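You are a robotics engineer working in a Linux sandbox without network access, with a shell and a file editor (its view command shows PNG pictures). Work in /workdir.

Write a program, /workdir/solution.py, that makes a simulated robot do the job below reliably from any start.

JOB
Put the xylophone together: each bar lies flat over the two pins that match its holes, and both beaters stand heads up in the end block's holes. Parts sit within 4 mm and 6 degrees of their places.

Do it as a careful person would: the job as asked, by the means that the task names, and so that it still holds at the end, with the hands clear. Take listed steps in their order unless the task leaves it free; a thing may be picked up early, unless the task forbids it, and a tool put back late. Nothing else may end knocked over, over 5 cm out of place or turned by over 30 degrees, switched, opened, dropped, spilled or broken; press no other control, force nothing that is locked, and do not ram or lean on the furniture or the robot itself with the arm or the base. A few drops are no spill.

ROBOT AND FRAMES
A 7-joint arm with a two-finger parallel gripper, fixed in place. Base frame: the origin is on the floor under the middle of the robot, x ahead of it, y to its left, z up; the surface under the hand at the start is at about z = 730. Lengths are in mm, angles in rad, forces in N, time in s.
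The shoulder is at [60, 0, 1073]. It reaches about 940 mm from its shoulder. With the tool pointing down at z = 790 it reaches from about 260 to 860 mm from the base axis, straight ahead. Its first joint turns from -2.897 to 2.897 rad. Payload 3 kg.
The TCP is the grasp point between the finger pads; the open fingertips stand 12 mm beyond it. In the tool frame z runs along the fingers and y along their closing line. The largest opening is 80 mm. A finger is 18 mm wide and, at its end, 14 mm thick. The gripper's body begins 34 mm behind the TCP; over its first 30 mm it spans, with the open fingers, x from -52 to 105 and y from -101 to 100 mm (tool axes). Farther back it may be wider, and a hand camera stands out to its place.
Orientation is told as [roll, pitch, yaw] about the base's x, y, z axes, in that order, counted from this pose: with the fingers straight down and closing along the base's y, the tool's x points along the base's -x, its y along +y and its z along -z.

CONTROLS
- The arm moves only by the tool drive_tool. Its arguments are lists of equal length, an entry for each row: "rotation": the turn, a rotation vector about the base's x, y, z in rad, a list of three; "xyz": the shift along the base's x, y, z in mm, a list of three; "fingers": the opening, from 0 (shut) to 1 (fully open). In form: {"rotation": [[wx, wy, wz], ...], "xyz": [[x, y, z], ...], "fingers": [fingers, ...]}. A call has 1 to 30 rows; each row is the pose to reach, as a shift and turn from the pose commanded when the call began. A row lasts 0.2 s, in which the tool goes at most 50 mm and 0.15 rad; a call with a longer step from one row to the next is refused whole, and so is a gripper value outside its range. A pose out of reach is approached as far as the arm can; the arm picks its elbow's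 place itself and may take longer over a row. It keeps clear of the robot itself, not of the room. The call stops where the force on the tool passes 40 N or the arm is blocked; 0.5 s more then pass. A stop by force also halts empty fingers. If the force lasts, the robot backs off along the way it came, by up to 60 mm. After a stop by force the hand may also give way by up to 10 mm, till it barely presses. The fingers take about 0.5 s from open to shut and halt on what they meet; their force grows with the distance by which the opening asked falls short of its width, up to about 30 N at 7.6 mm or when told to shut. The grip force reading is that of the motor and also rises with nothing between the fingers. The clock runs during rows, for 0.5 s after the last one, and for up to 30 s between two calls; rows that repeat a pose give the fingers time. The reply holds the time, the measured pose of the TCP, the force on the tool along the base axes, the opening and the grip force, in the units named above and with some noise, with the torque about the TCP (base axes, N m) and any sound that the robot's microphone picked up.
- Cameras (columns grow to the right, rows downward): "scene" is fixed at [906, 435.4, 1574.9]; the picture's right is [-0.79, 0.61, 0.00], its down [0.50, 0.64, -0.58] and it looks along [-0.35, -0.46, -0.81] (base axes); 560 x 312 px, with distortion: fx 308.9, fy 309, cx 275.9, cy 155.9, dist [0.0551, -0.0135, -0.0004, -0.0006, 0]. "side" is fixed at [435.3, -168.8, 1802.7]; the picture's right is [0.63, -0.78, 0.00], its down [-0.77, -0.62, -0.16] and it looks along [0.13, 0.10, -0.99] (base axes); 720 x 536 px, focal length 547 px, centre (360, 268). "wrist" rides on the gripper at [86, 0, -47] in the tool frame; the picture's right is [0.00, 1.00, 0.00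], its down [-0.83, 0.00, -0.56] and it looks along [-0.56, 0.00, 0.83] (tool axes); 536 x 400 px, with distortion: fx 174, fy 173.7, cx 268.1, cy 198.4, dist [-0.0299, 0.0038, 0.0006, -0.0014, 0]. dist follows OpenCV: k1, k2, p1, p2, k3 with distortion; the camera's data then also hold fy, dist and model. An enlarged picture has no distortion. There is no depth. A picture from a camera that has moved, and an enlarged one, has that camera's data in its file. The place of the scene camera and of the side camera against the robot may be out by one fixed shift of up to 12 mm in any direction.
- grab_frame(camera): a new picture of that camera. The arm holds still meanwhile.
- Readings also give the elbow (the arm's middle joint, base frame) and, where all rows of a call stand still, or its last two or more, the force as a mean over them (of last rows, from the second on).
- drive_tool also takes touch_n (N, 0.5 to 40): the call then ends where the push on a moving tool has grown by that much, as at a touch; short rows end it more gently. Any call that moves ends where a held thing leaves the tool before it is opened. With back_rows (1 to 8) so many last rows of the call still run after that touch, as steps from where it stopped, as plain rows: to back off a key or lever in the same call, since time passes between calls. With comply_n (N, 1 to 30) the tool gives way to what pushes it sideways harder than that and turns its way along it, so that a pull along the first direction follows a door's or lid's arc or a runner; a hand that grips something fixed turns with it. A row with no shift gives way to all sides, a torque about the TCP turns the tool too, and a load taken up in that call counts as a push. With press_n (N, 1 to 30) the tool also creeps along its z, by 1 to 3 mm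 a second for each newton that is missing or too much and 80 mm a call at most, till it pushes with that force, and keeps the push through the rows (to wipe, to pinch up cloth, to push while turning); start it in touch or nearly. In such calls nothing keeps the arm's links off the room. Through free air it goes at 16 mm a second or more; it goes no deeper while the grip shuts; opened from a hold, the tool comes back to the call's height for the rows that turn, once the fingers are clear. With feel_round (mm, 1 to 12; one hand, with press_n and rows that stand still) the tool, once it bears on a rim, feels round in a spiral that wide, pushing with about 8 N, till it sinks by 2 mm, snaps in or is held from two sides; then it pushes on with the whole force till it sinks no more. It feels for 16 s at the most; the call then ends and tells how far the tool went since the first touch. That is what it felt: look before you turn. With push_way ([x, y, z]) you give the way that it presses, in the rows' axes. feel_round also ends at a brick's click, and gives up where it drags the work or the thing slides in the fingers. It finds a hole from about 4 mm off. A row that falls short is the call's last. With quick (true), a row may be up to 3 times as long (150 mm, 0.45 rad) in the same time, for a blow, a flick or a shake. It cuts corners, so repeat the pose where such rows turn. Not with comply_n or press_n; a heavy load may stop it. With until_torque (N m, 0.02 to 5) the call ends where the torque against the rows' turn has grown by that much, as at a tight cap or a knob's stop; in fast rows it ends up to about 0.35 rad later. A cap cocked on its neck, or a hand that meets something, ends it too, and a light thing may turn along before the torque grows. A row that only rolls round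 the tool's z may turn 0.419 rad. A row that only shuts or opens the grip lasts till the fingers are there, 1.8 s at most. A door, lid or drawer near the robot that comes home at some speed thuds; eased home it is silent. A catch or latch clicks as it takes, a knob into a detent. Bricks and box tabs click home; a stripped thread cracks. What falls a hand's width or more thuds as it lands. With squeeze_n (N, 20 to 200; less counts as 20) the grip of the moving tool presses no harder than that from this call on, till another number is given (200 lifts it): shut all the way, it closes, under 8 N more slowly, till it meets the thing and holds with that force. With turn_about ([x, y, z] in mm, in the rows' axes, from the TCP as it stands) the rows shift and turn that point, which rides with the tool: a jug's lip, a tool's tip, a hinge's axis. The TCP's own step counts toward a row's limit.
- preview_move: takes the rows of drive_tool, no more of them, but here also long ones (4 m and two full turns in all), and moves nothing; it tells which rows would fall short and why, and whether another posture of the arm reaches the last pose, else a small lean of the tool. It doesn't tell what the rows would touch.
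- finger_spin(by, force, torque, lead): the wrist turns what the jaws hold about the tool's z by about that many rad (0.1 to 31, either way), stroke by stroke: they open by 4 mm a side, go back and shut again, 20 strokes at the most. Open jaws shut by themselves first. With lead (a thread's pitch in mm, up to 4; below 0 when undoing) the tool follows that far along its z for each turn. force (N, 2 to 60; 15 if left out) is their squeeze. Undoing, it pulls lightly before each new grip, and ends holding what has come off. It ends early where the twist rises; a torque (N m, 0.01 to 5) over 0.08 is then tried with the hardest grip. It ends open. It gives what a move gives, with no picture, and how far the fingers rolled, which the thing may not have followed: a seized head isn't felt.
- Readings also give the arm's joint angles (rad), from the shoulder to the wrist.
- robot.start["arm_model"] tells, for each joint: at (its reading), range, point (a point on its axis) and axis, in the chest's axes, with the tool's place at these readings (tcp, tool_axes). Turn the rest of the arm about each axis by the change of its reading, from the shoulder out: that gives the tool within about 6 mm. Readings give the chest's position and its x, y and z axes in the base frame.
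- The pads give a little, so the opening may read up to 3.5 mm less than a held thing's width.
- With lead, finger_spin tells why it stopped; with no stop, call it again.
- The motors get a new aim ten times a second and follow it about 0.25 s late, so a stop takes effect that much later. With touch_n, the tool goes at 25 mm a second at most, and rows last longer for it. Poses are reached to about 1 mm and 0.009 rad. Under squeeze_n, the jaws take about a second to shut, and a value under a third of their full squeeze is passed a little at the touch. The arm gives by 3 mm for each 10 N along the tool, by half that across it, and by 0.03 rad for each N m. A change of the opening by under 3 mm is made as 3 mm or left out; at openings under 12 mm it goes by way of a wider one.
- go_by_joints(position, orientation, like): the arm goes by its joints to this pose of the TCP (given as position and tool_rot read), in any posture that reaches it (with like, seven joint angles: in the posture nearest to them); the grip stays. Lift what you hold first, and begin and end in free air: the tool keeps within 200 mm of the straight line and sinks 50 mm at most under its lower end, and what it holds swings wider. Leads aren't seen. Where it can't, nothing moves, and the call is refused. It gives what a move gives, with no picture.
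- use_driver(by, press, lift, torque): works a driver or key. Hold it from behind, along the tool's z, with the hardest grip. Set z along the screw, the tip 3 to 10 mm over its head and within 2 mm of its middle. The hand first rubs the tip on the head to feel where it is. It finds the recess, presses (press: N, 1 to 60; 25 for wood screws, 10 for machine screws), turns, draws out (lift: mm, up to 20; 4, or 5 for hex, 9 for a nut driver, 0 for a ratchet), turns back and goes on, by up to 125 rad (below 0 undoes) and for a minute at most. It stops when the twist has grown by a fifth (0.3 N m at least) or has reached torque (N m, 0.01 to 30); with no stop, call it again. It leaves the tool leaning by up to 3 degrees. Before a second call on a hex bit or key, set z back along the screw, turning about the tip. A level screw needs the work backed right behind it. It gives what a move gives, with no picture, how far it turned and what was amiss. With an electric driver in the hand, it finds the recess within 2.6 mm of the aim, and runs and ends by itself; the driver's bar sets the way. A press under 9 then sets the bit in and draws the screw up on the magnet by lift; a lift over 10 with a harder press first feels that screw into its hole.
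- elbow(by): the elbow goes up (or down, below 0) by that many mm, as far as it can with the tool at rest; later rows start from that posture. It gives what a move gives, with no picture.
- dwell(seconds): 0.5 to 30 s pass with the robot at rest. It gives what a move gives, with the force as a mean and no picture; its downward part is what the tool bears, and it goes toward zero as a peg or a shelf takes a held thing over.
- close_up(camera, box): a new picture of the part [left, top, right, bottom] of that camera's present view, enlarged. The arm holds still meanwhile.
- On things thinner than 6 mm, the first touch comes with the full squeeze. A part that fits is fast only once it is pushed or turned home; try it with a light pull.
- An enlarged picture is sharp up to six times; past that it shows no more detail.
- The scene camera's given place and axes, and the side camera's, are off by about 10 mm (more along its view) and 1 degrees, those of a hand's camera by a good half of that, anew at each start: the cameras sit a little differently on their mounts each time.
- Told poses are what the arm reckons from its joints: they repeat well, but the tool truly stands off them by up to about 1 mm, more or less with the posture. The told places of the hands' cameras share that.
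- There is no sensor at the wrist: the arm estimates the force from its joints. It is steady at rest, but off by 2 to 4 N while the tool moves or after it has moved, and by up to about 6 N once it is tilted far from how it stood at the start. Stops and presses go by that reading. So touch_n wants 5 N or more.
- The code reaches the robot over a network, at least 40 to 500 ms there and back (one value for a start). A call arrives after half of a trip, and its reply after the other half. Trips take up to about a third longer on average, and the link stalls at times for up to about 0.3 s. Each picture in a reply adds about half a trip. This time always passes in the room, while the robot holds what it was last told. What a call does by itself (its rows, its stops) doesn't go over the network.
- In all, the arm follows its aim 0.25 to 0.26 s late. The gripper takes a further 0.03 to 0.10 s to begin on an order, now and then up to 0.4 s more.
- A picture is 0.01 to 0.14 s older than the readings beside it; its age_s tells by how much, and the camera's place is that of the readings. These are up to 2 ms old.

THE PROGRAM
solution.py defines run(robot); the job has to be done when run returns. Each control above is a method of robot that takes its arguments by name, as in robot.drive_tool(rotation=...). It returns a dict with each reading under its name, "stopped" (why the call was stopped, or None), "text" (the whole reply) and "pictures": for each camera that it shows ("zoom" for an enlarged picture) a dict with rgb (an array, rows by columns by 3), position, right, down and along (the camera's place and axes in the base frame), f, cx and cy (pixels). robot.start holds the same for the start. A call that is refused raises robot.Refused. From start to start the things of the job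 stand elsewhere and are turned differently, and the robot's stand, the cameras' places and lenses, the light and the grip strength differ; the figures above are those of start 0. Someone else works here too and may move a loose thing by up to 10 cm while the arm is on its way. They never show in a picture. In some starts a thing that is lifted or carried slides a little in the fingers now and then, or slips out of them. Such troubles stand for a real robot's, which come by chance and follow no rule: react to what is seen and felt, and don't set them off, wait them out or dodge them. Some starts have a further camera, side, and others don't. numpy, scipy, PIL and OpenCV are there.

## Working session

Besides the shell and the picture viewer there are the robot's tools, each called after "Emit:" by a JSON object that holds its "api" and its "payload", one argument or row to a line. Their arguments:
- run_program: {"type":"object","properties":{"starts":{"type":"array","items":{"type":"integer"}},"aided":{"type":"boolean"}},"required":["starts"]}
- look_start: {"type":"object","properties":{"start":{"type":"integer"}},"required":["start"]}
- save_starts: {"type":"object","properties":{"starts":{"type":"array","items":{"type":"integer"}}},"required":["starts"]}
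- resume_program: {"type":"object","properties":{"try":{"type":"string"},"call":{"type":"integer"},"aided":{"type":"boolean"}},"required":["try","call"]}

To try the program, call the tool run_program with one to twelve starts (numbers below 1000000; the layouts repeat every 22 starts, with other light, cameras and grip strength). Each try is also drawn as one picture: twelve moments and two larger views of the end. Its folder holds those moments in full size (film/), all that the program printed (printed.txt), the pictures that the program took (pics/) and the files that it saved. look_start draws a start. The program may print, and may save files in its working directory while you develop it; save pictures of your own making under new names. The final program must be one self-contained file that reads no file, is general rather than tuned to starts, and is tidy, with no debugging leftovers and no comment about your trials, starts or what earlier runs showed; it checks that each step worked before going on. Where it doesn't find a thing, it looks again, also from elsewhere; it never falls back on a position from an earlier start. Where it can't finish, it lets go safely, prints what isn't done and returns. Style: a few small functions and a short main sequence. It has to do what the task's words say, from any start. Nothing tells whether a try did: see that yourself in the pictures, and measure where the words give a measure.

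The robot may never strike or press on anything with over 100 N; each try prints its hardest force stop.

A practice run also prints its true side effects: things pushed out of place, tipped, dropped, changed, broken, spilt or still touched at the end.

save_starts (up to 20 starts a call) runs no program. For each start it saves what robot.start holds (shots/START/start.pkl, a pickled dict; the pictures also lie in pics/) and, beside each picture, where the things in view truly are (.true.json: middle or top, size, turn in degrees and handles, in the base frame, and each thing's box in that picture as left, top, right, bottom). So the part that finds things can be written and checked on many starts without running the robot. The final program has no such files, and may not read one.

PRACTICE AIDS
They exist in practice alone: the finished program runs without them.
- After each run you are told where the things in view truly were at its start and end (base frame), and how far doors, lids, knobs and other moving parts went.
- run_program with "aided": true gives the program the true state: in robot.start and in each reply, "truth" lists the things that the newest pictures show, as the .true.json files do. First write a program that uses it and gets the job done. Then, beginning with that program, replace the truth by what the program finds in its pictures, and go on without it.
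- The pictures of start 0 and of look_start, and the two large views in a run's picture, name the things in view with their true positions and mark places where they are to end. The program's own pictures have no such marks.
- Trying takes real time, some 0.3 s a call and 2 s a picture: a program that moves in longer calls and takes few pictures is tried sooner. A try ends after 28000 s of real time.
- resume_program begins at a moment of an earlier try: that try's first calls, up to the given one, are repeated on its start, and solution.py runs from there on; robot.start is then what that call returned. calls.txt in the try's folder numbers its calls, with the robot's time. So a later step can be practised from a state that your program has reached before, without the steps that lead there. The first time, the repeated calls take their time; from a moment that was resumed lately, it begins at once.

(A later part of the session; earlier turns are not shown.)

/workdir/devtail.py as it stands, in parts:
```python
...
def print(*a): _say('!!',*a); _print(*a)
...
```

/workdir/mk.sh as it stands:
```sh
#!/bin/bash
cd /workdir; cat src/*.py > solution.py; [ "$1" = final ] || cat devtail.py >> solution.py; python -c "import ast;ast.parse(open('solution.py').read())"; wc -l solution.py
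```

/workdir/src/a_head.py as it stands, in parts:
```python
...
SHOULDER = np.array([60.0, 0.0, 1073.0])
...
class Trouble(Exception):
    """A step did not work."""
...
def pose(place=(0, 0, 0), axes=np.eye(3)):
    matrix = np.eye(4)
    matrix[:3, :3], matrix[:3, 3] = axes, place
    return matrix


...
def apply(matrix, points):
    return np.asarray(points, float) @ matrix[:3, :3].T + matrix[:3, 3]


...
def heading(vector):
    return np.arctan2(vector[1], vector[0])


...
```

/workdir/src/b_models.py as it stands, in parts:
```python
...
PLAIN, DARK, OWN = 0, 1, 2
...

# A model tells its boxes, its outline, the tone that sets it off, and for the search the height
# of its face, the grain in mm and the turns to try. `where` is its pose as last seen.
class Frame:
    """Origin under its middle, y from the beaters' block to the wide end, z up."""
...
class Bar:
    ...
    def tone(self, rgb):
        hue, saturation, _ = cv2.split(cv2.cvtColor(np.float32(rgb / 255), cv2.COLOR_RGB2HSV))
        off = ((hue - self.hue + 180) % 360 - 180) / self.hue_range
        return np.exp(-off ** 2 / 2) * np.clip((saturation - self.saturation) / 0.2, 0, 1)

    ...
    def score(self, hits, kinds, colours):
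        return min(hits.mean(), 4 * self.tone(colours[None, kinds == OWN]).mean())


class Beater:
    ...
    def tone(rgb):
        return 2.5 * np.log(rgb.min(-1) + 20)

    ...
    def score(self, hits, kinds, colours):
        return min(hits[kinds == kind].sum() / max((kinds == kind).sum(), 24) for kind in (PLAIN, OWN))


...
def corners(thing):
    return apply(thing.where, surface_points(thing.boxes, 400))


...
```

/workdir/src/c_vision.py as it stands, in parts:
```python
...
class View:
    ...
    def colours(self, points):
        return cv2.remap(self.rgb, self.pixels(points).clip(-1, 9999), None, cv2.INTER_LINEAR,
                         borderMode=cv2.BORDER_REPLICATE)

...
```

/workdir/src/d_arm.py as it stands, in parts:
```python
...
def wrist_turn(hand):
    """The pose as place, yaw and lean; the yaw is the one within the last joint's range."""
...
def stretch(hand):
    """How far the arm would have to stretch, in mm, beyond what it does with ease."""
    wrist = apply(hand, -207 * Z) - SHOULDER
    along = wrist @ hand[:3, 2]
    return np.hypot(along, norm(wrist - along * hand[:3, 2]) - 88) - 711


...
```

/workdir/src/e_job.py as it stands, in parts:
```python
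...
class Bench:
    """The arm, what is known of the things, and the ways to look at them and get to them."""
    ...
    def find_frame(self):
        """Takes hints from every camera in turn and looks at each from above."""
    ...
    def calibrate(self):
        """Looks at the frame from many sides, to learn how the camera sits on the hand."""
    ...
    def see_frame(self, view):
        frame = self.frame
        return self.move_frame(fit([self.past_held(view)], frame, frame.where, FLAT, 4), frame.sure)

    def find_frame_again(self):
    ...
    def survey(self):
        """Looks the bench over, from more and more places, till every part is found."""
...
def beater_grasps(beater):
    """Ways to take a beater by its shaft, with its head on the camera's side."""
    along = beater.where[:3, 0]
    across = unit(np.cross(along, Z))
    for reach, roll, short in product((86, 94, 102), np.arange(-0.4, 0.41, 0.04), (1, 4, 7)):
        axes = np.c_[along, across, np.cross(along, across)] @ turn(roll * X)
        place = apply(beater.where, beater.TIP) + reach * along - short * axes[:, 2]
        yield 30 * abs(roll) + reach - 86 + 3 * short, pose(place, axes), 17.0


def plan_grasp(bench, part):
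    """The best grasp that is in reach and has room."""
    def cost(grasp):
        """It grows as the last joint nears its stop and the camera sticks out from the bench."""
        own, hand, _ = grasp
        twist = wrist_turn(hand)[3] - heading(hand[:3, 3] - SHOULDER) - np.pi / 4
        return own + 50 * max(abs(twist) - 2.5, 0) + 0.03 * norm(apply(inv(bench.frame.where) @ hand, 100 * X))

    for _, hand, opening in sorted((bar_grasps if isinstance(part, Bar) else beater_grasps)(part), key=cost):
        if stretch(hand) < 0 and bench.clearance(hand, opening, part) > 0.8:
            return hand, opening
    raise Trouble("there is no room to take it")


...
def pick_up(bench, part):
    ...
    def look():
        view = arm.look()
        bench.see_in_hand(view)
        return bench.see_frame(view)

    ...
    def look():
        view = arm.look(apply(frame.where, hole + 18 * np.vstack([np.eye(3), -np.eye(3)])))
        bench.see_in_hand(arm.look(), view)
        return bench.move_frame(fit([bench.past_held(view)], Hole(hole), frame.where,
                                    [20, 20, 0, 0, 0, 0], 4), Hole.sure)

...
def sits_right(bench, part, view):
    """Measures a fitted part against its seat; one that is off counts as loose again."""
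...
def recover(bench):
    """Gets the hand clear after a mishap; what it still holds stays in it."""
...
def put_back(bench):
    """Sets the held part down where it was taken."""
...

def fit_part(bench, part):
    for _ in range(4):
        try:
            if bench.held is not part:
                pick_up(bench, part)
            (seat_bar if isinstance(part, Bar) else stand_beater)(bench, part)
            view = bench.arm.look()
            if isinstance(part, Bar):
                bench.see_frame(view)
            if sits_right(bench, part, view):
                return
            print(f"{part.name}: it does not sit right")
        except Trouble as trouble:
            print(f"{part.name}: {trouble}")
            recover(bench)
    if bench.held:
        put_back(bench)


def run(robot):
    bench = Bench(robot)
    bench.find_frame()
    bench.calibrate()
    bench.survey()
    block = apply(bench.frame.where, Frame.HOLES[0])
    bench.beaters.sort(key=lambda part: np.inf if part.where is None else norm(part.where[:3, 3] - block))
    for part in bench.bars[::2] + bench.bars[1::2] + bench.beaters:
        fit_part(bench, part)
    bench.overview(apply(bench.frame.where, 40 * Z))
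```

View /workdir/m.png

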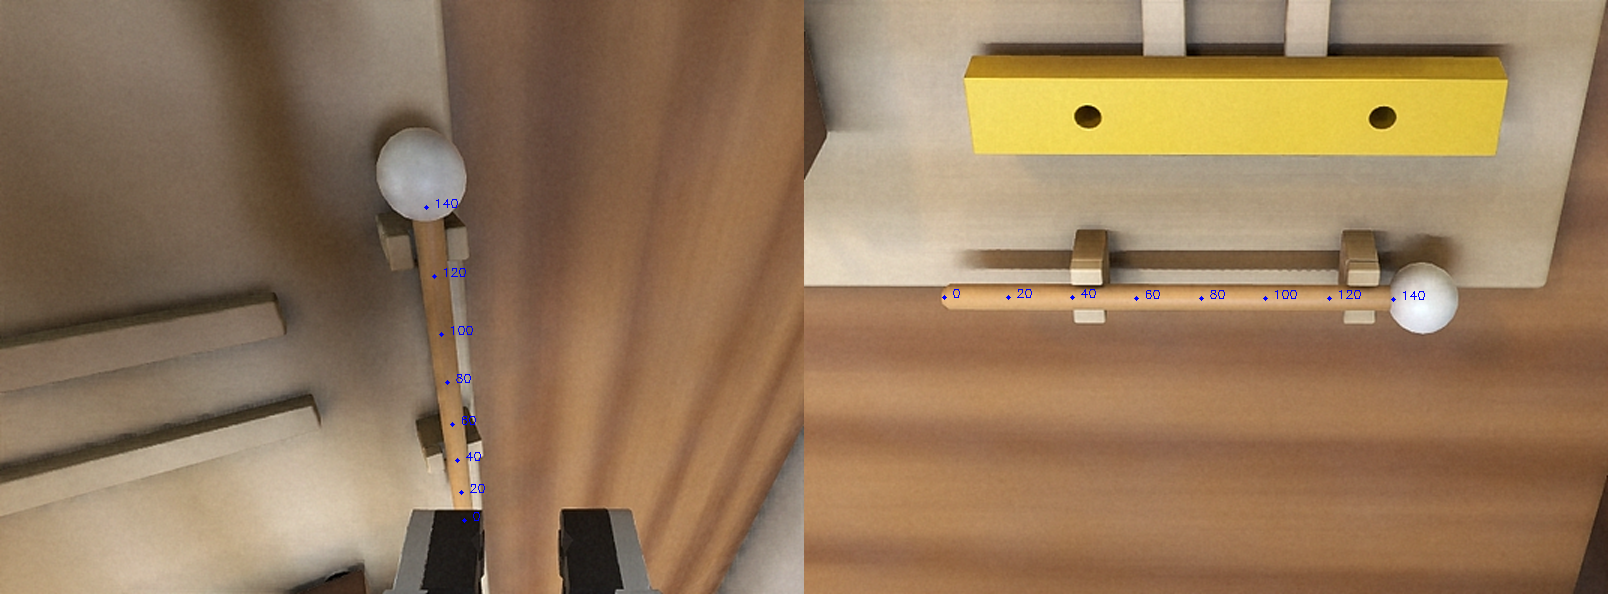

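```bash
cd /workdir; python - <<'E'
import re
def sub(f,a,b):
    s=open(f).read(); assert s.count(a)==1,(f,a,s.count(a)); open(f,'w').write(s.replace(a,b))
sub('src/b_models.py','''        return min(hits.mean(), 4 * self.tone(colours[None, kinds == OWN]).mean())
''','''        return min(hits.mean(), 4 * self.tone(colours[None, kinds == OWN]).mean(),
                   0.45 + share(hits, kinds == DARK, 16))
''')
sub('src/b_models.py','''        return min(hits[kinds == kind].sum() / max((kinds == kind).sum(), 24) for kind in (PLAIN, OWN))
''','''        return min(share(hits, kinds == kind, 24) for kind in (PLAIN, OWN))
''')
sub('src/b_models.py','''# A model tells''','''def share(hits, among, least):
    """The share of hits among some samples, of which there should be at least so many."""
    return hits[among].sum() / max(among.sum(), least)


# A model tells''')
sub('src/e_job.py','''product((86, 94, 102), np.arange(-0.4, 0.41, 0.04), (1, 4, 7)):''','''product(range(70, 103, 8), np.arange(-0.44, 0.45, 0.04), (1, 4, 7)):''')
sub('src/e_job.py','''30 * abs(roll) + reach - 86 + 3 * short''','''30 * abs(roll) + abs(reach - 86) + 3 * short''')
sub('src/e_job.py','''        """It grows as the last joint nears its stop and the camera sticks out from the bench."""
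        own, hand, _ = grasp
        twist = wrist_turn(hand)[3] - heading(hand[:3, 3] - SHOULDER) - np.pi / 4
        return own + 50 * max(abs(twist) - 2.5, 0) + 0.03 * norm(apply(inv(bench.frame.where) @ hand, 100 * X))
''','''        """It grows as the joints near their limits and the camera sticks out from the bench."""
        own, hand, _ = grasp
        twist = wrist_turn(hand)[3] - heading(hand[:3, 3] - SHOULDER) - np.pi / 4
        return (own + 50 * max(abs(twist) - 2.5, 0) + 5 * max(stretch(hand) + 2, 0)
                + 0.03 * norm(apply(inv(bench.frame.where) @ hand, 100 * X)))
''')
sub('src/e_job.py','''if stretch(hand) < 0 and bench''','''if stretch(hand) < 5 and bench''')
s=open('src/e_job.py').read()
i=s.index('def fit_part(')
s=s[:i]+'''def fit_part(bench, part):
    for _ in range(4):
        try:
            if bench.held is not part:
                pick_up(bench, part)
            (seat_bar if isinstance(part, Bar) else stand_beater)(bench, part)
            view = bench.arm.look()
            if isinstance(part, Bar):
                bench.see_frame(view)
            if sits_right(bench, part, view):
                return
            print(f"{part.name}: it does not sit right")
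        except Trouble as trouble:
            print(f"{part.name}: {trouble}")
            recover(bench)
    if bench.held:
        put_back(bench)


def get_bearings(bench):
    for _ in range(3):
        try:
            bench.find_frame()
            bench.calibrate()
            return bench.survey()
        except Trouble as trouble:
            print(f"frame: {trouble}")
    raise Trouble("the frame cannot be measured")


def inspect(bench):
    """Measures every fitted part once more."""
    frame = bench.frame
    bench.find_frame_again()
    for part in list(frame.fitted):
        sits_right(bench, part, bench.arm.look(corners(part)))


def run(robot):
    bench = Bench(robot)
    get_bearings(bench)
    block = apply(bench.frame.where, Frame.HOLES[0])
    bench.beaters.sort(key=lambda part: np.inf if part.where is None else norm(part.where[:3, 3] - block))
    for part in bench.bars[::2] + bench.bars[1::2] + bench.beaters:
        fit_part(bench, part)
    inspect(bench)
    print("not done:", [part.name for part in bench.bars + bench.beaters if part not in bench.frame.fitted])
'''
open('src/e_job.py','w').write(s)
E
./mk.sh
```

```text
1105 solution.py
```

Emit:
{"api": "run_program", "payload": {
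  "starts": [1,2,3,5,7,8,9,21],
  "aided": true
}}

```text
start 1: the program ran to its end; ended at 392 s after 206 calls; force stops 0; side effects: none; picture: runs/013_start1/film.png
truly, at the start (base frame, mm): red xylophone bar middle [547.0, 265.0, 755.0], turned -90.0 degrees; orange xylophone bar middle [612.0, -325.0, 755.0], turned -90.0 degrees; yellow xylophone bar middle [677.0, 265.0, 755.0], turned -90.0 degrees; green xylophone bar middle [482.0, -325.0, 755.0], turned -90.0 degrees; teal xylophone bar middle [677.0, -325.0, 755.0], turned -90.0 degrees; blue xylophone bar middle [482.0, 265.0, 755.0], turned -90.0 degrees; purple xylophone bar middle [547.0, -325.0, 755.0], turned -90.0 degrees; pink xylophone bar middle [612.0, 265.0, 755.0], turned -90.0 degrees; xylophone beater middle [743.0, 255.0, 762.0], turned 0.0 degrees; xylophone beater middle [743.0, -315.0, 762.0], turned 180.0 degrees; xylophone frame middle [627.0, -30.0, 774.0], turned -90.0 degrees; plywood board middle [607.0, -30.0, 746.0], turned -90.0 degrees
truly, at the end (base frame, mm): red xylophone bar middle [627.0, 107.0, 788.0], turned 179.0 degrees; orange xylophone bar middle [627.0, 70.0, 788.0], turned 0.0 degrees; yellow xylophone bar middle [627.0, 33.0, 788.0], turned -180.0 degrees; green xylophone bar middle [627.0, -3.0, 788.0], turned 0.0 degrees; teal xylophone bar middle [626.0, -40.0, 788.0], turned 0.0 degrees; blue xylophone bar middle [626.0, -77.0, 788.0], turned 180.0 degrees; purple xylophone bar middle [626.0, -114.0, 788.0], turned 0.0 degrees; pink xylophone bar middle [627.0, -152.0, 788.0], turned -180.0 degrees; xylophone beater middle [652.0, -188.0, 830.0], turned -96.0 degrees; xylophone beater middle [602.0, -185.0, 830.0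], turned 38.0 degrees; xylophone frame middle [627.0, -30.0, 774.0], turned -90.0 degrees; plywood board middle [607.0, -30.0, 746.0], turned -90.0 degrees
truly, parts that move: top right linen drawer slides from 0 (shut) to 304 (open) mm: 0 at the start, 0 to 0 on the way, 0 at the end
not done: ['blue bar', 'green bar', 'beater']

start 2: the program ran to its end; ended at 344 s after 189 calls; force stops 0; side effects: none; picture: runs/013_start2/film.png
truly, at the start (base frame, mm): red xylophone bar middle [597.0, 315.0, 755.0], turned -90.0 degrees; orange xylophone bar middle [662.0, -275.0, 755.0], turned -90.0 degrees; yellow xylophone bar middle [727.0, 315.0, 755.0], turned -90.0 degrees; green xylophone bar middle [532.0, -275.0, 755.0], turned -90.0 degrees; teal xylophone bar middle [727.0, -275.0, 755.0], turned -90.0 degrees; blue xylophone bar middle [532.0, 315.0, 755.0], turned -90.0 degrees; purple xylophone bar middle [597.0, -275.0, 755.0], turned -90.0 degrees; pink xylophone bar middle [662.0, 315.0, 755.0], turned -90.0 degrees; xylophone beater middle [793.0, 305.0, 762.0], turned 0.0 degrees; xylophone beater middle [793.0, -265.0, 762.0], turned 180.0 degrees; xylophone frame middle [677.0, 20.0, 774.0], turned -90.0 degrees; plywood board middle [657.0, 20.0, 746.0], turned -90.0 degrees
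truly, at the end (base frame, mm): red xylophone bar middle [678.0, 156.0, 788.0], turned -180.0 degrees; orange xylophone bar middle [677.0, 119.0, 788.0], turned 0.0 degrees; yellow xylophone bar middle [677.0, 83.0, 788.0], turned -180.0 degrees; green xylophone bar middle [677.0, 46.0, 788.0], turned 0.0 degrees; teal xylophone bar middle [677.0, 9.0, 788.0], turned 0.0 degrees; blue xylophone bar middle [677.0, -27.0, 788.0], turned 180.0 degrees; purple xylophone bar middle [677.0, -65.0, 788.0], turned 0.0 degrees; pink xylophone bar middle [677.0, -101.0, 788.0], turned -180.0 degrees; xylophone beater middle [651.0, -137.0, 830.0], turned -115.0 degrees; xylophone beater middle [708.0, -138.0, 830.0], turned 57.0 degrees; xylophone frame middle [677.0, 20.0, 774.0], turned -90.0 degrees; plywood board middle [657.0, 20.0, 746.0], turned -90.0 degrees
truly, parts that move: top right linen drawer slides from 0 (shut) to 304 (open) mm: 0 at the start, 0 to 0 on the way, 0 at the end
not done: ['purple bar', 'blue bar', 'green bar']

start 3: the program ran to its end; ended at 455 s after 220 calls; force stops 0; side effects: none; picture: runs/013_start3/film.png
truly, at the start (base frame, mm): red xylophone bar middle [597.0, 265.0, 755.0], turned -90.0 degrees; orange xylophone bar middle [662.0, -325.0, 755.0], turned -90.0 degrees; yellow xylophone bar middle [727.0, 265.0, 755.0], turned -90.0 degrees; green xylophone bar middle [532.0, -325.0, 755.0], turned -90.0 degrees; teal xylophone bar middle [727.0, -325.0, 755.0], turned -90.0 degrees; blue xylophone bar middle [532.0, 265.0, 755.0], turned -90.0 degrees; purple xylophone bar middle [597.0, -325.0, 755.0], turned -90.0 degrees; pink xylophone bar middle [662.0, 265.0, 755.0], turned -90.0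 degrees; xylophone beater middle [793.0, 255.0, 762.0], turned 0.0 degrees; xylophone beater middle [793.0, -315.0, 762.0], turned 180.0 degrees; xylophone frame middle [677.0, -30.0, 774.0], turned -90.0 degrees; plywood board middle [657.0, -30.0, 746.0], turned -90.0 degrees
truly, at the end (base frame, mm): red xylophone bar middle [677.0, 107.0, 788.0], turned 180.0 degrees; orange xylophone bar middle [677.0, 71.0, 788.0], turned 0.0 degrees; yellow xylophone bar middle [677.0, 33.0, 788.0], turned -180.0 degrees; green xylophone bar middle [677.0, -4.0, 788.0], turned 0.0 degrees; teal xylophone bar middle [677.0, -40.0, 788.0], turned 0.0 degrees; blue xylophone bar middle [677.0, -77.0, 788.0], turned 180.0 degrees; purple xylophone bar middle [677.0, -115.0, 788.0], turned 0.0 degrees; pink xylophone bar middle [677.0, -153.0, 788.0], turned 180.0 degrees; xylophone beater middle [651.0, -184.0, 830.0], turned -112.0 degrees; xylophone beater middle [707.0, -190.0, 830.0], turned 56.0 degrees; xylophone frame middle [677.0, -30.0, 774.0], turned -90.0 degrees; plywood board middle [657.0, -30.0, 746.0], turned -90.0 degrees
truly, parts that move: top right linen drawer slides from 0 (shut) to 304 (open) mm: 0 at the start, 0 to 0 on the way, 0 at the end
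purple bar: stopped in row 12: the held thing left the tool; the commanded pose is now the measured one
red bar: stopped in row 5: the held thing left the tool; the commanded pose is now the measured one
not done: ['blue bar', 'beater']

start 5: the program ran to its end; ended at 739 s after 350 calls; force stops 0; side effects: none; picture: runs/013_start5/film.png
truly, at the start (base frame, mm): red xylophone bar middle [597.0, 165.0, 755.0], turned -90.0 degrees; orange xylophone bar middle [662.0, -425.0, 755.0], turned -90.0 degrees; yellow xylophone bar middle [727.0, 165.0, 755.0], turned -90.0 degrees; green xylophone bar middle [532.0, -425.0, 755.0], turned -90.0 degrees; teal xylophone bar middle [727.0, -425.0, 755.0], turned -90.0 degrees; blue xylophone bar middle [532.0, 165.0, 755.0], turned -90.0 degrees; purple xylophone bar middle [597.0, -425.0, 755.0], turned -90.0 degrees; pink xylophone bar middle [662.0, 165.0, 755.0], turned -90.0 degrees; xylophone beater middle [793.0, 155.0, 762.0], turned 0.0 degrees; xylophone beater middle [793.0, -415.0, 762.0], turned 180.0 degrees; xylophone frame middle [677.0, -130.0, 774.0], turned -90.0 degrees; plywood board middle [657.0, -130.0, 746.0], turned -90.0 degrees
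truly, at the end (base frame, mm): red xylophone bar middle [678.0, 20.0, 788.0], turned -179.0 degrees; orange xylophone bar middle [678.0, -15.0, 788.0], turned 1.0 degrees; yellow xylophone bar middle [679.0, -54.0, 788.0], turned -179.0 degrees; green xylophone bar middle [679.0, -91.0, 788.0], turned 1.0 degrees; teal xylophone bar middle [680.0, -128.0, 788.0], turned 1.0 degrees; blue xylophone bar middle [681.0, -164.0, 788.0], turned -178.0 degrees; purple xylophone bar middle [682.0, -202.0, 788.0], turned 2.0 degrees; pink xylophone bar middle [683.0, -239.0, 788.0], turned -179.0 degrees; xylophone beater middle [654.0, -272.0, 830.0], turned -117.0 degrees; xylophone beater middle [715.0, -274.0, 830.0], turned 28.0 degrees; xylophone frame middle [680.0, -116.0, 774.0], turned -89.0 degrees; plywood board middle [657.0, -130.0, 746.0], turned -90.0 degrees
truly, parts that move: top right linen drawer slides from 0 (shut) to 304 (open) mm: 0 at the start, 0 to 0 on the way, 0 at the end
beater: a pose is out of reach
beater: stopped in row 11: the held thing left the tool; the commanded pose is now the measured one
beater: it is not to be seen
beater: it is not to be seen
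beater: it is not to be seen
beater: it is not to be seen
not done: ['pink bar', 'blue bar', 'teal bar', 'beater']

start 7: the program ran to its end; ended at 362 s after 197 calls; force stops 0; side effects: xylo beater1 is still touched; picture: runs/013_start7/film.png
truly, at the start (base frame, mm): red xylophone bar middle [270.0, 645.0, 755.0], turned -45.0 degrees; orange xylophone bar middle [733.0, 274.0, 755.0], turned -45.0 degrees; yellow xylophone bar middle [362.0, 737.0, 755.0], turned -45.0 degrees; green xylophone bar middle [641.0, 182.0, 755.0], turned -45.0 degrees; teal xylophone bar middle [779.0, 320.0, 755.0], turned -45.0 degrees; blue xylophone bar middle [224.0, 599.0, 755.0], turned -45.0 degrees; purple xylophone bar middle [687.0, 228.0, 755.0], turned -45.0 degrees; pink xylophone bar middle [316.0, 691.0, 755.0], turned -45.0 degrees; xylophone beater middle [415.0, 776.0, 762.0], turned 45.0 degrees; xylophone beater middle [818.0, 374.0, 762.0], turned -135.0 degrees
truly, at the end (base frame, mm): red xylophone bar middle [438.0, 591.0, 788.0], turned -135.0 degrees; orange xylophone bar middle [464.0, 564.0, 788.0], turned 45.0 degrees; yellow xylophone bar middle [490.0, 538.0, 788.0], turned -135.0 degrees; green xylophone bar middle [518.0, 511.0, 788.0], turned 45.0 degrees; teal xylophone bar middle [542.0, 485.0, 788.0], turned 45.0 degrees; blue xylophone bar middle [568.0, 460.0, 788.0], turned -135.0 degrees; purple xylophone bar middle [594.0, 434.0, 788.0], turned 45.0 degrees; pink xylophone bar middle [622.0, 406.0, 788.0], turned -135.0 degrees; xylophone beater middle [415.0, 776.0, 762.0], turned 45.0 degrees; xylophone beater middle [792.0, 377.0, 1060.0], turned -6.0 degrees; red t-shirt middle [945.0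, 497.0, 761.0], its own corners (two of the hem, then the upper outer ends) [[949.0, 460.0, 731.0], [909.0, 510.0, 731.0], [866.0, 542.0, 731.0], [999.0, 496.0, 731.0]], the middle of its top edge [938.0, 521.0, 788.0], 20% lying open; xylophone frame middle [535.0, 493.0, 774.0], turned -45.0 degrees; plywood board middle [521.0, 479.0, 746.0], turned -45.0 degrees; folded blue t-shirt middle [1113.0, 312.0, 761.0], turned -43.0 degrees
truly, parts that move: top right linen drawer slides from 0 (shut) to 304 (open) mm: 0 at the start, 0 to 0 on the way, 0 at the end
beater: it does not go into the hole
beater: it does not go into the hole
beater: it does not go into the hole
beater: it does not go into the hole
Traceback (most recent call last):
  File "solution.py", line 1101, in run
    try: _run(_R(robot))
         ~~~~^^^^^^^^^^^
  File "solution.py", line 1053, in run
    fit_part(bench, part)
    ~~~~~~~~^^^^^^^^^^^^^
  File "solution.py", line 1025, in fit_part
    put_back(bench)
    ~~~~~~~~^^^^^^^
  File "solution.py", line 1002, in put_back
    bench.travel(raised(goal, 30))
    ~~~~~~~~~~~~^^^^^^^^^^^^^^^^^^
  File "solution.py", line 690, in travel
    arm.move(*[raised(row, max(height - row[2, 3], 0)) for row in rows], goal, stride=42)
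    ~~~~~~~~^^^^^^^^^^^^^^^^^^^^^^^^^^^^^^^^^^^^^^^^^^^^^^^^^^^^^^^^^^^^^^^^^^^^^^^^^^^^^
  File "solution.py", line 597, in move
    raise Trouble(self.state["stopped"] or "a pose is out of reach")
<run_path>.Trouble: a pose is out of reach

start 8: the program ran to its end; ended at 522 s after 260 calls; force stops 1, the hardest at 47 N; side effects: xylo beater1 is still touched; picture: runs/013_start8/film.png
truly, at the start (base frame, mm): red xylophone bar middle [597.0, 165.0, 755.0], turned -90.0 degrees; orange xylophone bar middle [662.0, -425.0, 755.0], turned -90.0 degrees; yellow xylophone bar middle [727.0, 165.0, 755.0], turned -90.0 degrees; green xylophone bar middle [532.0, -425.0, 755.0], turned -90.0 degrees; teal xylophone bar middle [727.0, -425.0, 755.0], turned -90.0 degrees; blue xylophone bar middle [532.0, 165.0, 755.0], turned -90.0 degrees; purple xylophone bar middle [597.0, -425.0, 755.0], turned -90.0 degrees; pink xylophone bar middle [662.0, 165.0, 755.0], turned -90.0 degrees; xylophone beater middle [793.0, 155.0, 762.0], turned 0.0 degrees; xylophone beater middle [793.0, -415.0, 762.0], turned 180.0 degrees; xylophone frame middle [677.0, -130.0, 774.0], turned -90.0 degrees; plywood board middle [657.0, -130.0, 746.0], turned -90.0 degrees
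truly, at the end (base frame, mm): red xylophone bar middle [577.0, 63.0, 788.0], turned -126.0 degrees; orange xylophone bar middle [608.0, 40.0, 788.0], turned 53.0 degrees; yellow xylophone bar middle [637.0, 18.0, 788.0], turned -127.0 degrees; green xylophone bar middle [667.0, -4.0, 788.0], turned 53.0 degrees; teal xylophone bar middle [696.0, -26.0, 788.0], turned 53.0 degrees; blue xylophone bar middle [726.0, -49.0, 788.0], turned -127.0 degrees; purple xylophone bar middle [754.0, -71.0, 788.0], turned 53.0 degrees; pink xylophone bar middle [784.0, -93.0, 788.0], turned -127.0 degrees; xylophone beater middle [824.0, -93.0, 830.0], turned -48.0 degrees; xylophone beater middle [754.0, -140.0, 1005.0], turned 65.0 degrees; xylophone frame middle [687.0, -20.0, 774.0], turned -37.0 degrees; plywood board middle [657.0, -130.0, 746.0], turned -90.0 degrees; red t-shirt middle [969.0, -417.0, 761.0], its own corners (two of the hem, then the upper outer ends) [[946.0, -446.0, 731.0], [954.0, -383.0, 731.0], [945.0, -330.0, 731.0], [1007.0, -456.0, 731.0]], the middle of its top edge [981.0, -396.0, 788.0], 20% lying open
truly, parts that move: top right linen drawer slides from 0 (shut) to 304 (open) mm: 0 at the start, 0 to 0 on the way, 0 at the end
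beater: a pose is out of reach
beater: stopped in row 10: the force on the tool passed its limit at 47 N (the readings are from after the stop); the commanded pose is now the measured one
beater: the fingers met something
beater: the fingers met something
beater: it is not to be seen
beater: a pose is out of reach
beater: a pose is out of reach
beater: a pose is out of reach
Traceback (most recent call last):
  File "solution.py", line 1101, in run
    try: _run(_R(robot))
         ~~~~^^^^^^^^^^^
  File "solution.py", line 1053, in run
    fit_part(bench, part)
    ~~~~~~~~^^^^^^^^^^^^^
  File "solution.py", line 1025, in fit_part
    put_back(bench)
    ~~~~~~~~^^^^^^^
  File "solution.py", line 1002, in put_back
    bench.travel(raised(goal, 30))
    ~~~~~~~~~~~~^^^^^^^^^^^^^^^^^^
  File "solution.py", line 690, in travel
    arm.move(*[raised(row, max(height - row[2, 3], 0)) for row in rows], goal, stride=42)
    ~~~~~~~~^^^^^^^^^^^^^^^^^^^^^^^^^^^^^^^^^^^^^^^^^^^^^^^^^^^^^^^^^^^^^^^^^^^^^^^^^^^^^
  File "solution.py", line 597, in move
    raise Trouble(self.state["stopped"] or "a pose is out of reach")
<run_path>.Trouble: a pose is out of reach

start 9: the program ran to its end; ended at 342 s after 201 calls; force stops 0; side effects: none; picture: runs/013_start9/film.png
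truly, at the start (base frame, mm): red xylophone bar middle [270.0, 645.0, 755.0], turned -45.0 degrees; orange xylophone bar middle [733.0, 274.0, 755.0], turned -45.0 degrees; yellow xylophone bar middle [362.0, 737.0, 755.0], turned -45.0 degrees; green xylophone bar middle [641.0, 182.0, 755.0], turned -45.0 degrees; teal xylophone bar middle [779.0, 320.0, 755.0], turned -45.0 degrees; blue xylophone bar middle [224.0, 599.0, 755.0], turned -45.0 degrees; purple xylophone bar middle [687.0, 228.0, 755.0], turned -45.0 degrees; pink xylophone bar middle [316.0, 691.0, 755.0], turned -45.0 degrees; xylophone beater middle [416.0, 776.0, 762.0], turned 45.0 degrees; xylophone beater middle [818.0, 373.0, 762.0], turned -135.0 degrees; xylophone frame middle [535.0, 493.0, 774.0], turned -45.0 degrees; plywood board middle [521.0, 479.0, 746.0], turned -45.0 degrees
truly, at the end (base frame, mm): red xylophone bar middle [439.0, 590.0, 788.0], turned -135.0 degrees; orange xylophone bar middle [465.0, 563.0, 788.0], turned 45.0 degrees; yellow xylophone bar middle [491.0, 537.0, 788.0], turned -135.0 degrees; green xylophone bar middle [517.0, 511.0, 788.0], turned 45.0 degrees; teal xylophone bar middle [543.0, 485.0, 788.0], turned 45.0 degrees; blue xylophone bar middle [569.0, 460.0, 788.0], turned -135.0 degrees; purple xylophone bar middle [595.0, 432.0, 788.0], turned 45.0 degrees; pink xylophone bar middle [622.0, 407.0, 788.0], turned -135.0 degrees; xylophone beater middle [624.0, 361.0, 830.0], turned -47.0 degrees; xylophone beater middle [664.0, 401.0, 830.0], turned 89.0 degrees; xylophone frame middle [535.0, 493.0, 774.0], turned -45.0 degrees; plywood board middle [521.0, 479.0, 746.0], turned -45.0 degrees
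truly, parts that move: top right linen drawer slides from 0 (shut) to 304 (open) mm: 0 at the start, 0 to 0 on the way, 0 at the end
orange bar: stopped in row 6: the held thing left the tool; the commanded pose is now the measured one
not done: ['blue bar', 'teal bar']

start 21: the program ran to its end; ended at 604 s after 269 calls; force stops 0; side effects: none; picture: runs/013_start21/film.png
truly, at the start (base frame, mm): red xylophone bar middle [547.0, 115.0, 755.0], turned -90.0 degrees; orange xylophone bar middle [612.0, -475.0, 755.0], turned -90.0 degrees; yellow xylophone bar middle [677.0, 115.0, 755.0], turned -90.0 degrees; green xylophone bar middle [482.0, -475.0, 755.0], turned -90.0 degrees; teal xylophone bar middle [677.0, -475.0, 755.0], turned -90.0 degrees; blue xylophone bar middle [482.0, 115.0, 755.0], turned -90.0 degrees; purple xylophone bar middle [547.0, -475.0, 755.0], turned -90.0 degrees; pink xylophone bar middle [612.0, 115.0, 755.0], turned -90.0 degrees; xylophone beater middle [743.0, 105.0, 762.0], turned 0.0 degrees; xylophone beater middle [743.0, -465.0, 762.0], turned 180.0 degrees; xylophone frame middle [627.0, -180.0, 774.0], turned -90.0 degrees; plywood board middle [607.0, -180.0, 746.0], turned -90.0 degrees
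truly, at the end (base frame, mm): red xylophone bar middle [627.0, -42.0, 788.0], turned 180.0 degrees; orange xylophone bar middle [627.0, -78.0, 788.0], turned 0.0 degrees; yellow xylophone bar middle [627.0, -116.0, 788.0], turned 180.0 degrees; green xylophone bar middle [627.0, -152.0, 788.0], turned 0.0 degrees; teal xylophone bar middle [627.0, -189.0, 788.0], turned 0.0 degrees; blue xylophone bar middle [627.0, -226.0, 788.0], turned -180.0 degrees; purple xylophone bar middle [627.0, -264.0, 788.0], turned 0.0 degrees; pink xylophone bar middle [627.0, -301.0, 788.0], turned 180.0 degrees; xylophone beater middle [602.0, -339.0, 830.0], turned -116.0 degrees; xylophone beater middle [654.0, -339.0, 830.0], turned 36.0 degrees; xylophone frame middle [627.0, -179.0, 774.0], turned -90.0 degrees; plywood board middle [607.0, -180.0, 746.0], turned -90.0 degrees
truly, parts that move: top right linen drawer slides from 0 (shut) to 304 (open) mm: 0 at the start, 0 to 0 on the way, 0 at the end
beater: a pose is out of reach
beater: there is no room to take it
beater: there is no room to take it
beater: there is no room to take it
beater: the fingers met something
beater: it does not sit right
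beater: it is not to be seen
beater: it is not to be seen
not done: ['blue bar', 'beater']
```

```bash
cd /workdir; cat > tr.sh <<'E'
#!/bin/bash
# tr.sh run pattern-start lines
f=/workdir/runs/$1/trace.txt; n=$(grep -n -m1 -E "$2" $f | cut -d: -f1); sed -n "$((n-${4:-0})),$((n+$3))p" $f | sed -e 's/<<module>//; s/<_run_code//; s/drive_tool //; s/xylophone //; s/the commanded pose.*//' | cut -c1-${5:-190}
E
chmod +x tr.sh; ./tr.sh 013_start5 "look stand_beater" 42 8
```

```text
    sits_right red bar 0.96 [677.9 7.1 788.5 0.1 -0.4 -0.1] moved [0.5 -0.5 1.1 0.1 -0.4 -0.1] 
143 move<travel<hover_over 20 t 273.4 [791.9, -420.3, 827.5] [-0.7, 0.6, 0.5] w 17.2 q [-0.6, 1.2, 0.2, 1.0, 0.1, 0.7, -2.2]  
144 look confirm<hover_over<pick_up 254
    loose beater 0.88 [793.2 -414.6 761.1 -90.0 0.0 0.0] from [792.7 -414.1 762.1 -90.1 0.0 0.0]
145 move<pick_up<fit_part 3 t 275.0 [783.3, -421.2, 784.0] [-1.4, 1.3, -0.5] w 17.2 q [-0.7, 1.2, 0.2, 1.0, 0.1, 0.6, -2.3]  
146 feel_to<pick_up<fit_part 7 t 277.0 [792.7, -421.0, 762.2] [-1.0, 0.3, 0.2] w 17.2 q [-0.6, 1.3, 0.2, 0.8, 0.1, 0.7, -2.3]  
147 grip<pick_up<fit_part 3 t 278.9 [792.7, -421.0, 762.2] [-0.6, -0.4, 1.8] w 6.8 q [-0.6, 1.3, 0.2, 0.8, 0.1, 0.7, -2.3]  
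148 move<pick_up<fit_part 6 t 280.8 [792.5, -421.0, 811.5] [0.0, 0.8, 0.4] w 6.8 q [-0.6, 1.2, 0.2, 0.9, 0.1, 0.7, -2.2]  
149 look stand_beater<fit_part 161
       TRUE blue bar [676.0, -178.0, 788.0] -178.0 0
       TRUE beater [792.0, -415.0, 811.0] 180.0 90
    see_in_hand beater 0.78 [792.7 -414.6 811.2 -89.8 -0.1 -22.8] moved [-0.0 -0.1 -0.6 -0.0 -0.0 -0.0] hand -6.4 -0.1 0.4 -0.0 -0.0 -0.0
150 move<travel<line_up 20 t 285.8 [761.2, -371.3, 903.2] [-0.6, 1.1, 0.2] w 6.8 q [-0.8, 1.1, 0.3, 1.0, 0.6, 1.2, -1.1]  
151 move<travel<line_up 20 t 290.4 [723.1, -313.0, 902.6] [-2.6, 2.4, -1.1] w 6.8 q [-0.9, 1.2, 0.3, 0.9, 0.9, 1.7, 0.5]  
152 move<travel<line_up 8 t 292.7 [711.9, -294.6, 874.6] [-1.8, 2.7, -0.6] w 6.8 q [-0.9, 1.4, 0.3, 0.8, 1.0, 1.8, 1.0]  
153 look line_up<stand_beater<fit_part 807
       TRUE beater [712.0, -295.0, 868.0] 34.0 0
154 look line_up<stand_beater<fit_part 161
    see_in_hand beater 0.97 [711.8 -294.4 868.3 -117.2 90.0 0.0] moved [0.1 -0.0 -0.2 0.0 0.0 -0.0] hand -6.3 -0.1 0.2 0.0 -0.0 0.0
    look hole 1.00 [677.1 -129.2 740.9 -0.1 0.0 0.0] moved [-0.1 0.8 0.0 -0.0 0.0 0.0] 
155 move<stand_beater<fit_part 6 t 295.1 [705.2, -286.3, 868.6] [-0.9, 2.4, -0.6] w 6.8 q [-0.9, 1.3, 0.3, 0.9, 1.0, 1.7, 0.9]  
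156 feel_to<stand_beater<fit_part 20 t 299.7 [705.3, -286.0, 839.2] [-2.4, 1.4, -0.6] w 6.8 q [-0.9, 1.4, 0.3, 0.9, 1.0, 1.8, 0.9]  
157 feel_to<stand_beater<fit_part 7 t 301.5 [705.5, -286.5, 836.6] [-1.0, 2.1, -1.1] w 6.8 q [-0.9, 1.4, 0.3, 0.8, 1.0, 1.8, 0.9] stopped in row 6: the force on the tool changed by as much a
158 grip<let_go<stand_beater 3 t 303.0 [705.6, -286.5, 836.6] [-0.9, 1.9, -1.5] w 23.8 q [-0.9, 1.4, 0.3, 0.8, 1.0, 1.8, 0.9]  
159 move<stand_beater<fit_part 7 t 304.9 [689.6, -326.0, 835.3] [-1.7, 2.2, -1.9] w 23.8 q [-0.9, 1.6, 0.4, 0.4, 1.0, 1.9, 1.1]  REACH
!! beater: a pose is out of reach
160 grip<recover<fit_part 3 t 306.4 [689.5, -326.4, 835.8] [-1.3, 1.9, -1.1] w 31.8 q [-0.9, 1.6, 0.4, 0.4, 1.0, 1.9, 1.1]  
161 recover<fit_part 5 t 308.0 [689.2, -326.1, 876.0] [0.4, 2.6, -1.4] w 31.8 q [-0.9, 1.4, 0.2, 0.8, 1.1, 1.9, 1.0]  
162 move<travel<hover_over 20 t 312.8 [698.5, -301.1, 910.4] [-1.2, 0.8, -0.5] w 16.8 q [-0.6, 0.7, 0.0, 1.4, 0.6, 1.2, -0.2]  
163 move<travel<hover_over 13 t 316.1 [707.4, -288.5, 921.1] [-0.7, -5.2, 18.8] w 16.2 q [-0.3, 0.6, -0.1, 1.5, 0.1, 1.0, -0.5]  
164 look confirm<hover_over<pick_up 359
       TRUE yellow bar [677.0, -66.0, 788.0] 180.0 0
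       TRUE blue bar [676.0, -177.0, 788.0] -178.0 0
       TRUE purple bar [677.0, -214.0, 788.0] 0.0 0
       TRUE pink bar [677.0, -252.0, 788.0] -180.0 0
       TRUE beater [708.0, -284.0, 830.0] 35.0 3
    loose beater 0.78 [707.9 -283.8 829.6 40.9 85.9 -2.0] from [705.0 -286.2 829.2 0.0 90.0 0.0]
165 move<travel<hover_over 20 t 321.6 [705.8, -290.1, 908.6] [-4.9, -5.5, 11.3] w 17.9 q [-0.7, 0.8, 0.1, 1.5, 0.9, 1.2, 0.2]  
166 move<travel<hover_over 15 t 324.3 [707.8, -281.5, 897.5] [-1.9, 1.6, -0.7] w 16.9 q [-0.8, 1.0, 0.2, 1.4, 1.2, 1.5, 0.7] stopped in row 11: the held thing left the tool; 
!! beater: stopped in row 11: the held thing left the tool; 
167 grip<recover<fit_part 3 t 325.6 [707.4, -281.6, 897.6] [-1.9, 1.5, -0.4] w 25.0 q [-0.8, 1.0, 0.2, 1.4, 1.2, 1.5, 0.7]  
168 move<travel<hover_over 6 t 327.6 [707.4, -284.9, 900.7] [-0.6, 2.1, -2.1] w 16.9 q [-0.9, 1.0, 0.2, 1.3, 1.3, 1.6, 0.8]  
169 look confirm<hover_over<pick_up 362
       TRUE red bar [677.0, 20.0, 788.0] -179.0 0
       TRUE orange bar [678.0, -15.0, 788.0] 1.0 0
       TRUE yellow bar [679.0, -54.0, 788.0] -179.0 0
       TRUE green bar [679.0, -91.0, 788.0] 1.0 0
       TRUE teal bar [680.0, -128.0, 788.0] 1.0 0
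       TRUE blue bar [681.0, -164.0, 788.0] -178.0 0
       TRUE purple bar [682.0, -202.0, 788.0] 2.0 0
       TRUE pink bar [683.0, -239.0, 788.0] -179.0 0
```

```bash
cd /workdir; ./tr.sh 013_start7 "look stand_beater" 60 8
```

```text
    sits_right red bar 0.94 [437.5 591.5 787.5 44.9 -0.5 -0.7] moved [1.2 0.3 0.5 -0.1 -0.5 -0.7] 
155 move<travel<hover_over 20 t 296.4 [822.1, 368.6, 826.6] [0.4, 2.4, -0.8] w 17.1 q [0.4, 1.2, 0.1, 1.0, 0.1, 0.6, -2.0]  
156 look confirm<hover_over<pick_up 292
    loose beater 0.91 [818.0 374.0 760.2 -45.1 0.0 0.0] from [817.3 373.9 761.0 -45.0 0.0 0.0]
157 move<pick_up<fit_part 3 t 298.0 [815.5, 362.7, 783.2] [-0.7, 1.6, 0.7] w 17.1 q [0.4, 1.2, 0.1, 1.0, 0.1, 0.6, -2.1]  
158 feel_to<pick_up<fit_part 7 t 300.2 [820.9, 368.8, 761.9] [-2.2, -0.9, 3.3] w 17.1 q [0.4, 1.3, 0.1, 0.9, 0.1, 0.6, -2.0] stopped in row 7: the force on the tool changed by as much as was
159 grip<pick_up<fit_part 3 t 301.6 [820.9, 369.0, 762.1] [0.1, 1.0, 0.9] w 6.8 q [0.4, 1.3, 0.1, 0.9, 0.1, 0.6, -2.0]  
160 move<pick_up<fit_part 6 t 303.5 [822.9, 369.2, 810.7] [-1.5, 1.5, -1.4] w 6.8 q [0.4, 1.2, 0.1, 1.0, 0.1, 0.6, -2.0]  
161 look stand_beater<fit_part 161
       TRUE beater [819.0, 373.0, 810.0] -135.0 90
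    see_in_hand beater 0.82 [819.0 373.4 809.8 -44.9 -0.2 -22.8] moved [0.7 0.1 -0.1 0.0 0.3 -0.0] hand -5.7 0.1 0.9 0.0 0.3 -0.0
162 move<travel<line_up 20 t 308.5 [764.6, 381.6, 902.4] [0.3, 0.3, 0.1] w 6.8 q [0.2, 1.0, 0.2, 1.1, 0.7, 1.0, -1.0]  
163 move<travel<line_up 20 t 313.2 [696.2, 396.2, 902.0] [1.0, 1.7, 0.6] w 6.8 q [0.1, 1.1, 0.3, 1.2, 1.1, 1.4, 0.4]  
164 move<travel<line_up 8 t 315.4 [675.6, 400.7, 873.1] [-0.6, 3.3, -2.3] w 6.8 q [0.1, 1.2, 0.3, 1.1, 1.2, 1.6, 0.9]  
165 look line_up<stand_beater<fit_part 815
       TRUE beater [676.0, 401.0, 867.0] 80.0 0
166 look line_up<stand_beater<fit_part 161
    see_in_hand beater 0.92 [676.0 400.3 867.6 119.4 89.1 0.1] moved [0.2 -0.0 -1.4 -0.0 1.0 0.0] hand -5.5 0.1 -0.6 0.0 1.3 0.0
    look hole 1.00 [534.1 493.8 740.5 45.0 0.0 0.0] moved [0.4 0.5 0.0 0.0 0.0 0.0] 
167 move<stand_beater<fit_part 6 t 317.7 [665.0, 402.8, 867.4] [-0.8, 2.6, 0.4] w 6.8 q [0.1, 1.2, 0.3, 1.2, 1.2, 1.5, 0.9]  
168 feel_to<stand_beater<fit_part 20 t 319.5 [665.3, 402.6, 864.6] [-1.2, 2.1, 1.0] w 6.8 q [0.1, 1.2, 0.3, 1.1, 1.2, 1.5, 0.9] stopped in row 6: the force on the tool changed by as much as 
!! beater: it does not go into the hole
169 grip<recover<fit_part 3 t 320.9 [665.3, 402.6, 864.6] [-1.1, 2.1, 0.6] w 6.8 q [0.1, 1.2, 0.3, 1.1, 1.2, 1.5, 0.9]  
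170 recover<fit_part 5 t 322.5 [665.1, 402.7, 904.5] [0.6, 0.1, -2.5] w 6.8 q [0.1, 1.1, 0.3, 1.2, 1.2, 1.5, 0.9]  
171 look stand_beater<fit_part 161
       TRUE beater [665.0, 403.0, 898.0] 80.0 1
    see_in_hand beater 0.92 [665.4 402.3 899.1 4.2 89.7 -0.3] moved [0.1 0.0 -0.1 0.0 -0.0 0.0] hand -5.4 0.1 -0.7 0.0 1.3 -0.0
172 move<travel<line_up 5 t 324.5 [674.3, 403.9, 872.4] [1.1, 2.5, -1.0] w 6.8 q [0.1, 1.3, 0.3, 0.9, 1.1, 1.6, 0.9]  
173 look line_up<stand_beater<fit_part 812
       TRUE beater [675.0, 404.0, 866.0] 84.0 1
174 look line_up<stand_beater<fit_part 161
       TRUE beater [675.0, 404.0, 867.0] 84.0 1
    see_in_hand beater 0.92 [674.7 403.5 867.0 -143.8 89.9 0.1] moved [-0.0 0.0 0.0 0.0 0.0 -0.0] hand -5.4 0.1 -0.6 0.0 1.3 -0.0
    look hole 0.99 [534.0 494.0 740.5 45.0 0.0 0.0] moved [0.1 0.2 0.0 0.0 0.0 0.0] 
175 move<stand_beater<fit_part 6 t 326.8 [664.2, 403.3, 867.7] [0.3, 2.7, 0.1] w 6.8 q [0.1, 1.3, 0.3, 1.0, 1.2, 1.6, 0.9]  
176 feel_to<stand_beater<fit_part 20 t 328.5 [664.7, 403.1, 864.6] [0.3, 3.6, 1.5] w 6.8 q [0.1, 1.3, 0.3, 1.0, 1.1, 1.6, 0.9] stopped in row 5: the force on the tool changed by as much as w
!! beater: it does not go into the hole
177 grip<recover<fit_part 3 t 329.8 [664.8, 403.0, 864.6] [0.5, 3.7, 1.0] w 6.8 q [0.1, 1.3, 0.3, 1.0, 1.1, 1.6, 0.9]  
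178 recover<fit_part 5 t 331.4 [664.3, 403.1, 904.5] [1.5, 1.9, -2.6] w 6.8 q [0.1, 1.2, 0.3, 1.1, 1.2, 1.6, 0.9]  
179 look stand_beater<fit_part 161
       TRUE beater [664.0, 403.0, 899.0] 84.0 1
    see_in_hand beater 0.92 [664.7 402.7 899.1 160.2 89.8 0.1] moved [0.1 0.0 -0.0 0.0 0.0 -0.0] hand -5.4 0.2 -0.7 0.0 1.3 -0.0
180 move<travel<line_up 4 t 333.2 [674.5, 403.2, 872.7] [2.3, 0.4, -0.9] w 6.8 q [0.1, 1.3, 0.3, 0.9, 1.1, 1.7, 1.0]  
181 look line_up<stand_beater<fit_part 813
       TRUE beater [675.0, 403.0, 867.0] 85.0 1
182 look line_up<stand_beater<fit_part 161
    see_in_hand beater 0.93 [674.9 402.9 867.3 152.3 89.8 0.1] moved [-0.0 -0.0 0.1 0.0 0.0 -0.0] hand -5.4 0.1 -0.6 0.0 1.3 -0.0
    look hole 0.89 [534.2 493.6 740.5 45.0 0.0 0.0] moved [-0.2 -0.4 0.0 0.0 0.0 0.0] 
183 move<stand_beater<fit_part 6 t 335.6 [664.5, 403.0, 867.0] [0.6, 2.5, -0.1] w 6.8 q [0.1, 1.3, 0.3, 1.0, 1.1, 1.6, 0.9]  
184 feel_to<stand_beater<fit_part 20 t 337.5 [664.5, 403.0, 864.8] [-1.0, 1.5, 0.3] w 6.8 q [0.1, 1.3, 0.3, 1.0, 1.1, 1.6, 0.9] stopped in row 5: the force on the tool changed by as much as 
!! beater: it does not go into the hole
185 grip<recover<fit_part 3 t 338.7 [664.6, 403.0, 864.8] [-0.7, 1.5, -0.1] w 6.8 q [0.1, 1.3, 0.3, 1.0, 1.1, 1.6, 0.9]  
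186 recover<fit_part 5 t 340.4 [664.6, 403.1, 904.3] [-0.2, 2.7, -2.4] w 6.5 q [0.1, 1.2, 0.4, 1.1, 1.1, 1.6, 0.9]  
187 look stand_beater<fit_part 161
       TRUE beater [665.0, 404.0, 898.0] 89.0 1
    see_in_hand beater 0.92 [664.9 402.9 898.9 144.4 89.8 0.1] moved [0.1 -0.0 0.1 -0.0 0.1 0.0] hand -5.4 0.1 -0.5 0.0 1.4 -0.0
188 move<travel<line_up 4 t 342.2 [674.9, 403.0, 873.3] [0.0, 3.1, -1.9] w 6.5 q [0.1, 1.3, 0.4, 0.9, 1.1, 1.6, 1.0]  
189 look line_up<stand_beater<fit_part 812
       TRUE beater [675.0, 403.0, 867.0] 88.0 1
190 look line_up<stand_beater<fit_part 161
    see_in_hand beater 0.93 [675.2 402.9 867.9 -25.2 90.0 -0.0] moved [-0.0 0.0 0.1 -0.0 0.1 0.0] hand -5.4 0.2 -0.4 0.0 1.5 -0.0
    look hole 0.92 [534.3 493.9 740.5 45.0 0.0 0.0] moved [0.3 0.2 0.0 0.0 0.0 0.0] 
191 move<stand_beater<fit_part 6 t 344.6 [664.7, 402.5, 867.2] [2.0, 3.3, 0.7] w 6.5 q [0.1, 1.3, 0.4, 1.0, 1.1, 1.6, 0.9]  
192 feel_to<stand_beater<fit_part 20 t 346.1 [665.0, 402.4, 866.0] [1.8, 1.9, 0.4] w 6.5 q [0.1, 1.3, 0.4, 1.0, 1.1, 1.6, 0.9] stopped in row 4: the force on the tool changed by as much as w
!! beater: it does not go into the hole
193 grip<recover<fit_part 3 t 347.3 [665.0, 402.4, 866.0] [1.9, 1.8, 0.0] w 6.5 q [0.1, 1.3, 0.4, 1.0, 1.1, 1.6, 0.9]  
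194 recover<fit_part 5 t 349.0 [664.9, 402.6, 906.0] [0.2, 1.6, -1.8] w 6.5 q [0.1, 1.2, 0.4, 1.1, 1.1, 1.6, 0.9]  
195 move<travel<put_back 20 t 353.7 [723.3, 390.3, 1053.7] [-1.1, 2.0, -0.2] w 6.5 q [0.7, 0.6, -0.2, 1.4, -0.0, 0.9, 1.5]  
196 move<travel<put_back 20 t 360.8 [795.8, 376.0, 1053.0] [2.2, 3.9, -3.2] w 6.5 q [0.6, 1.5, 0.3, 0.5, -2.7, 1.8, 2.0]  
```

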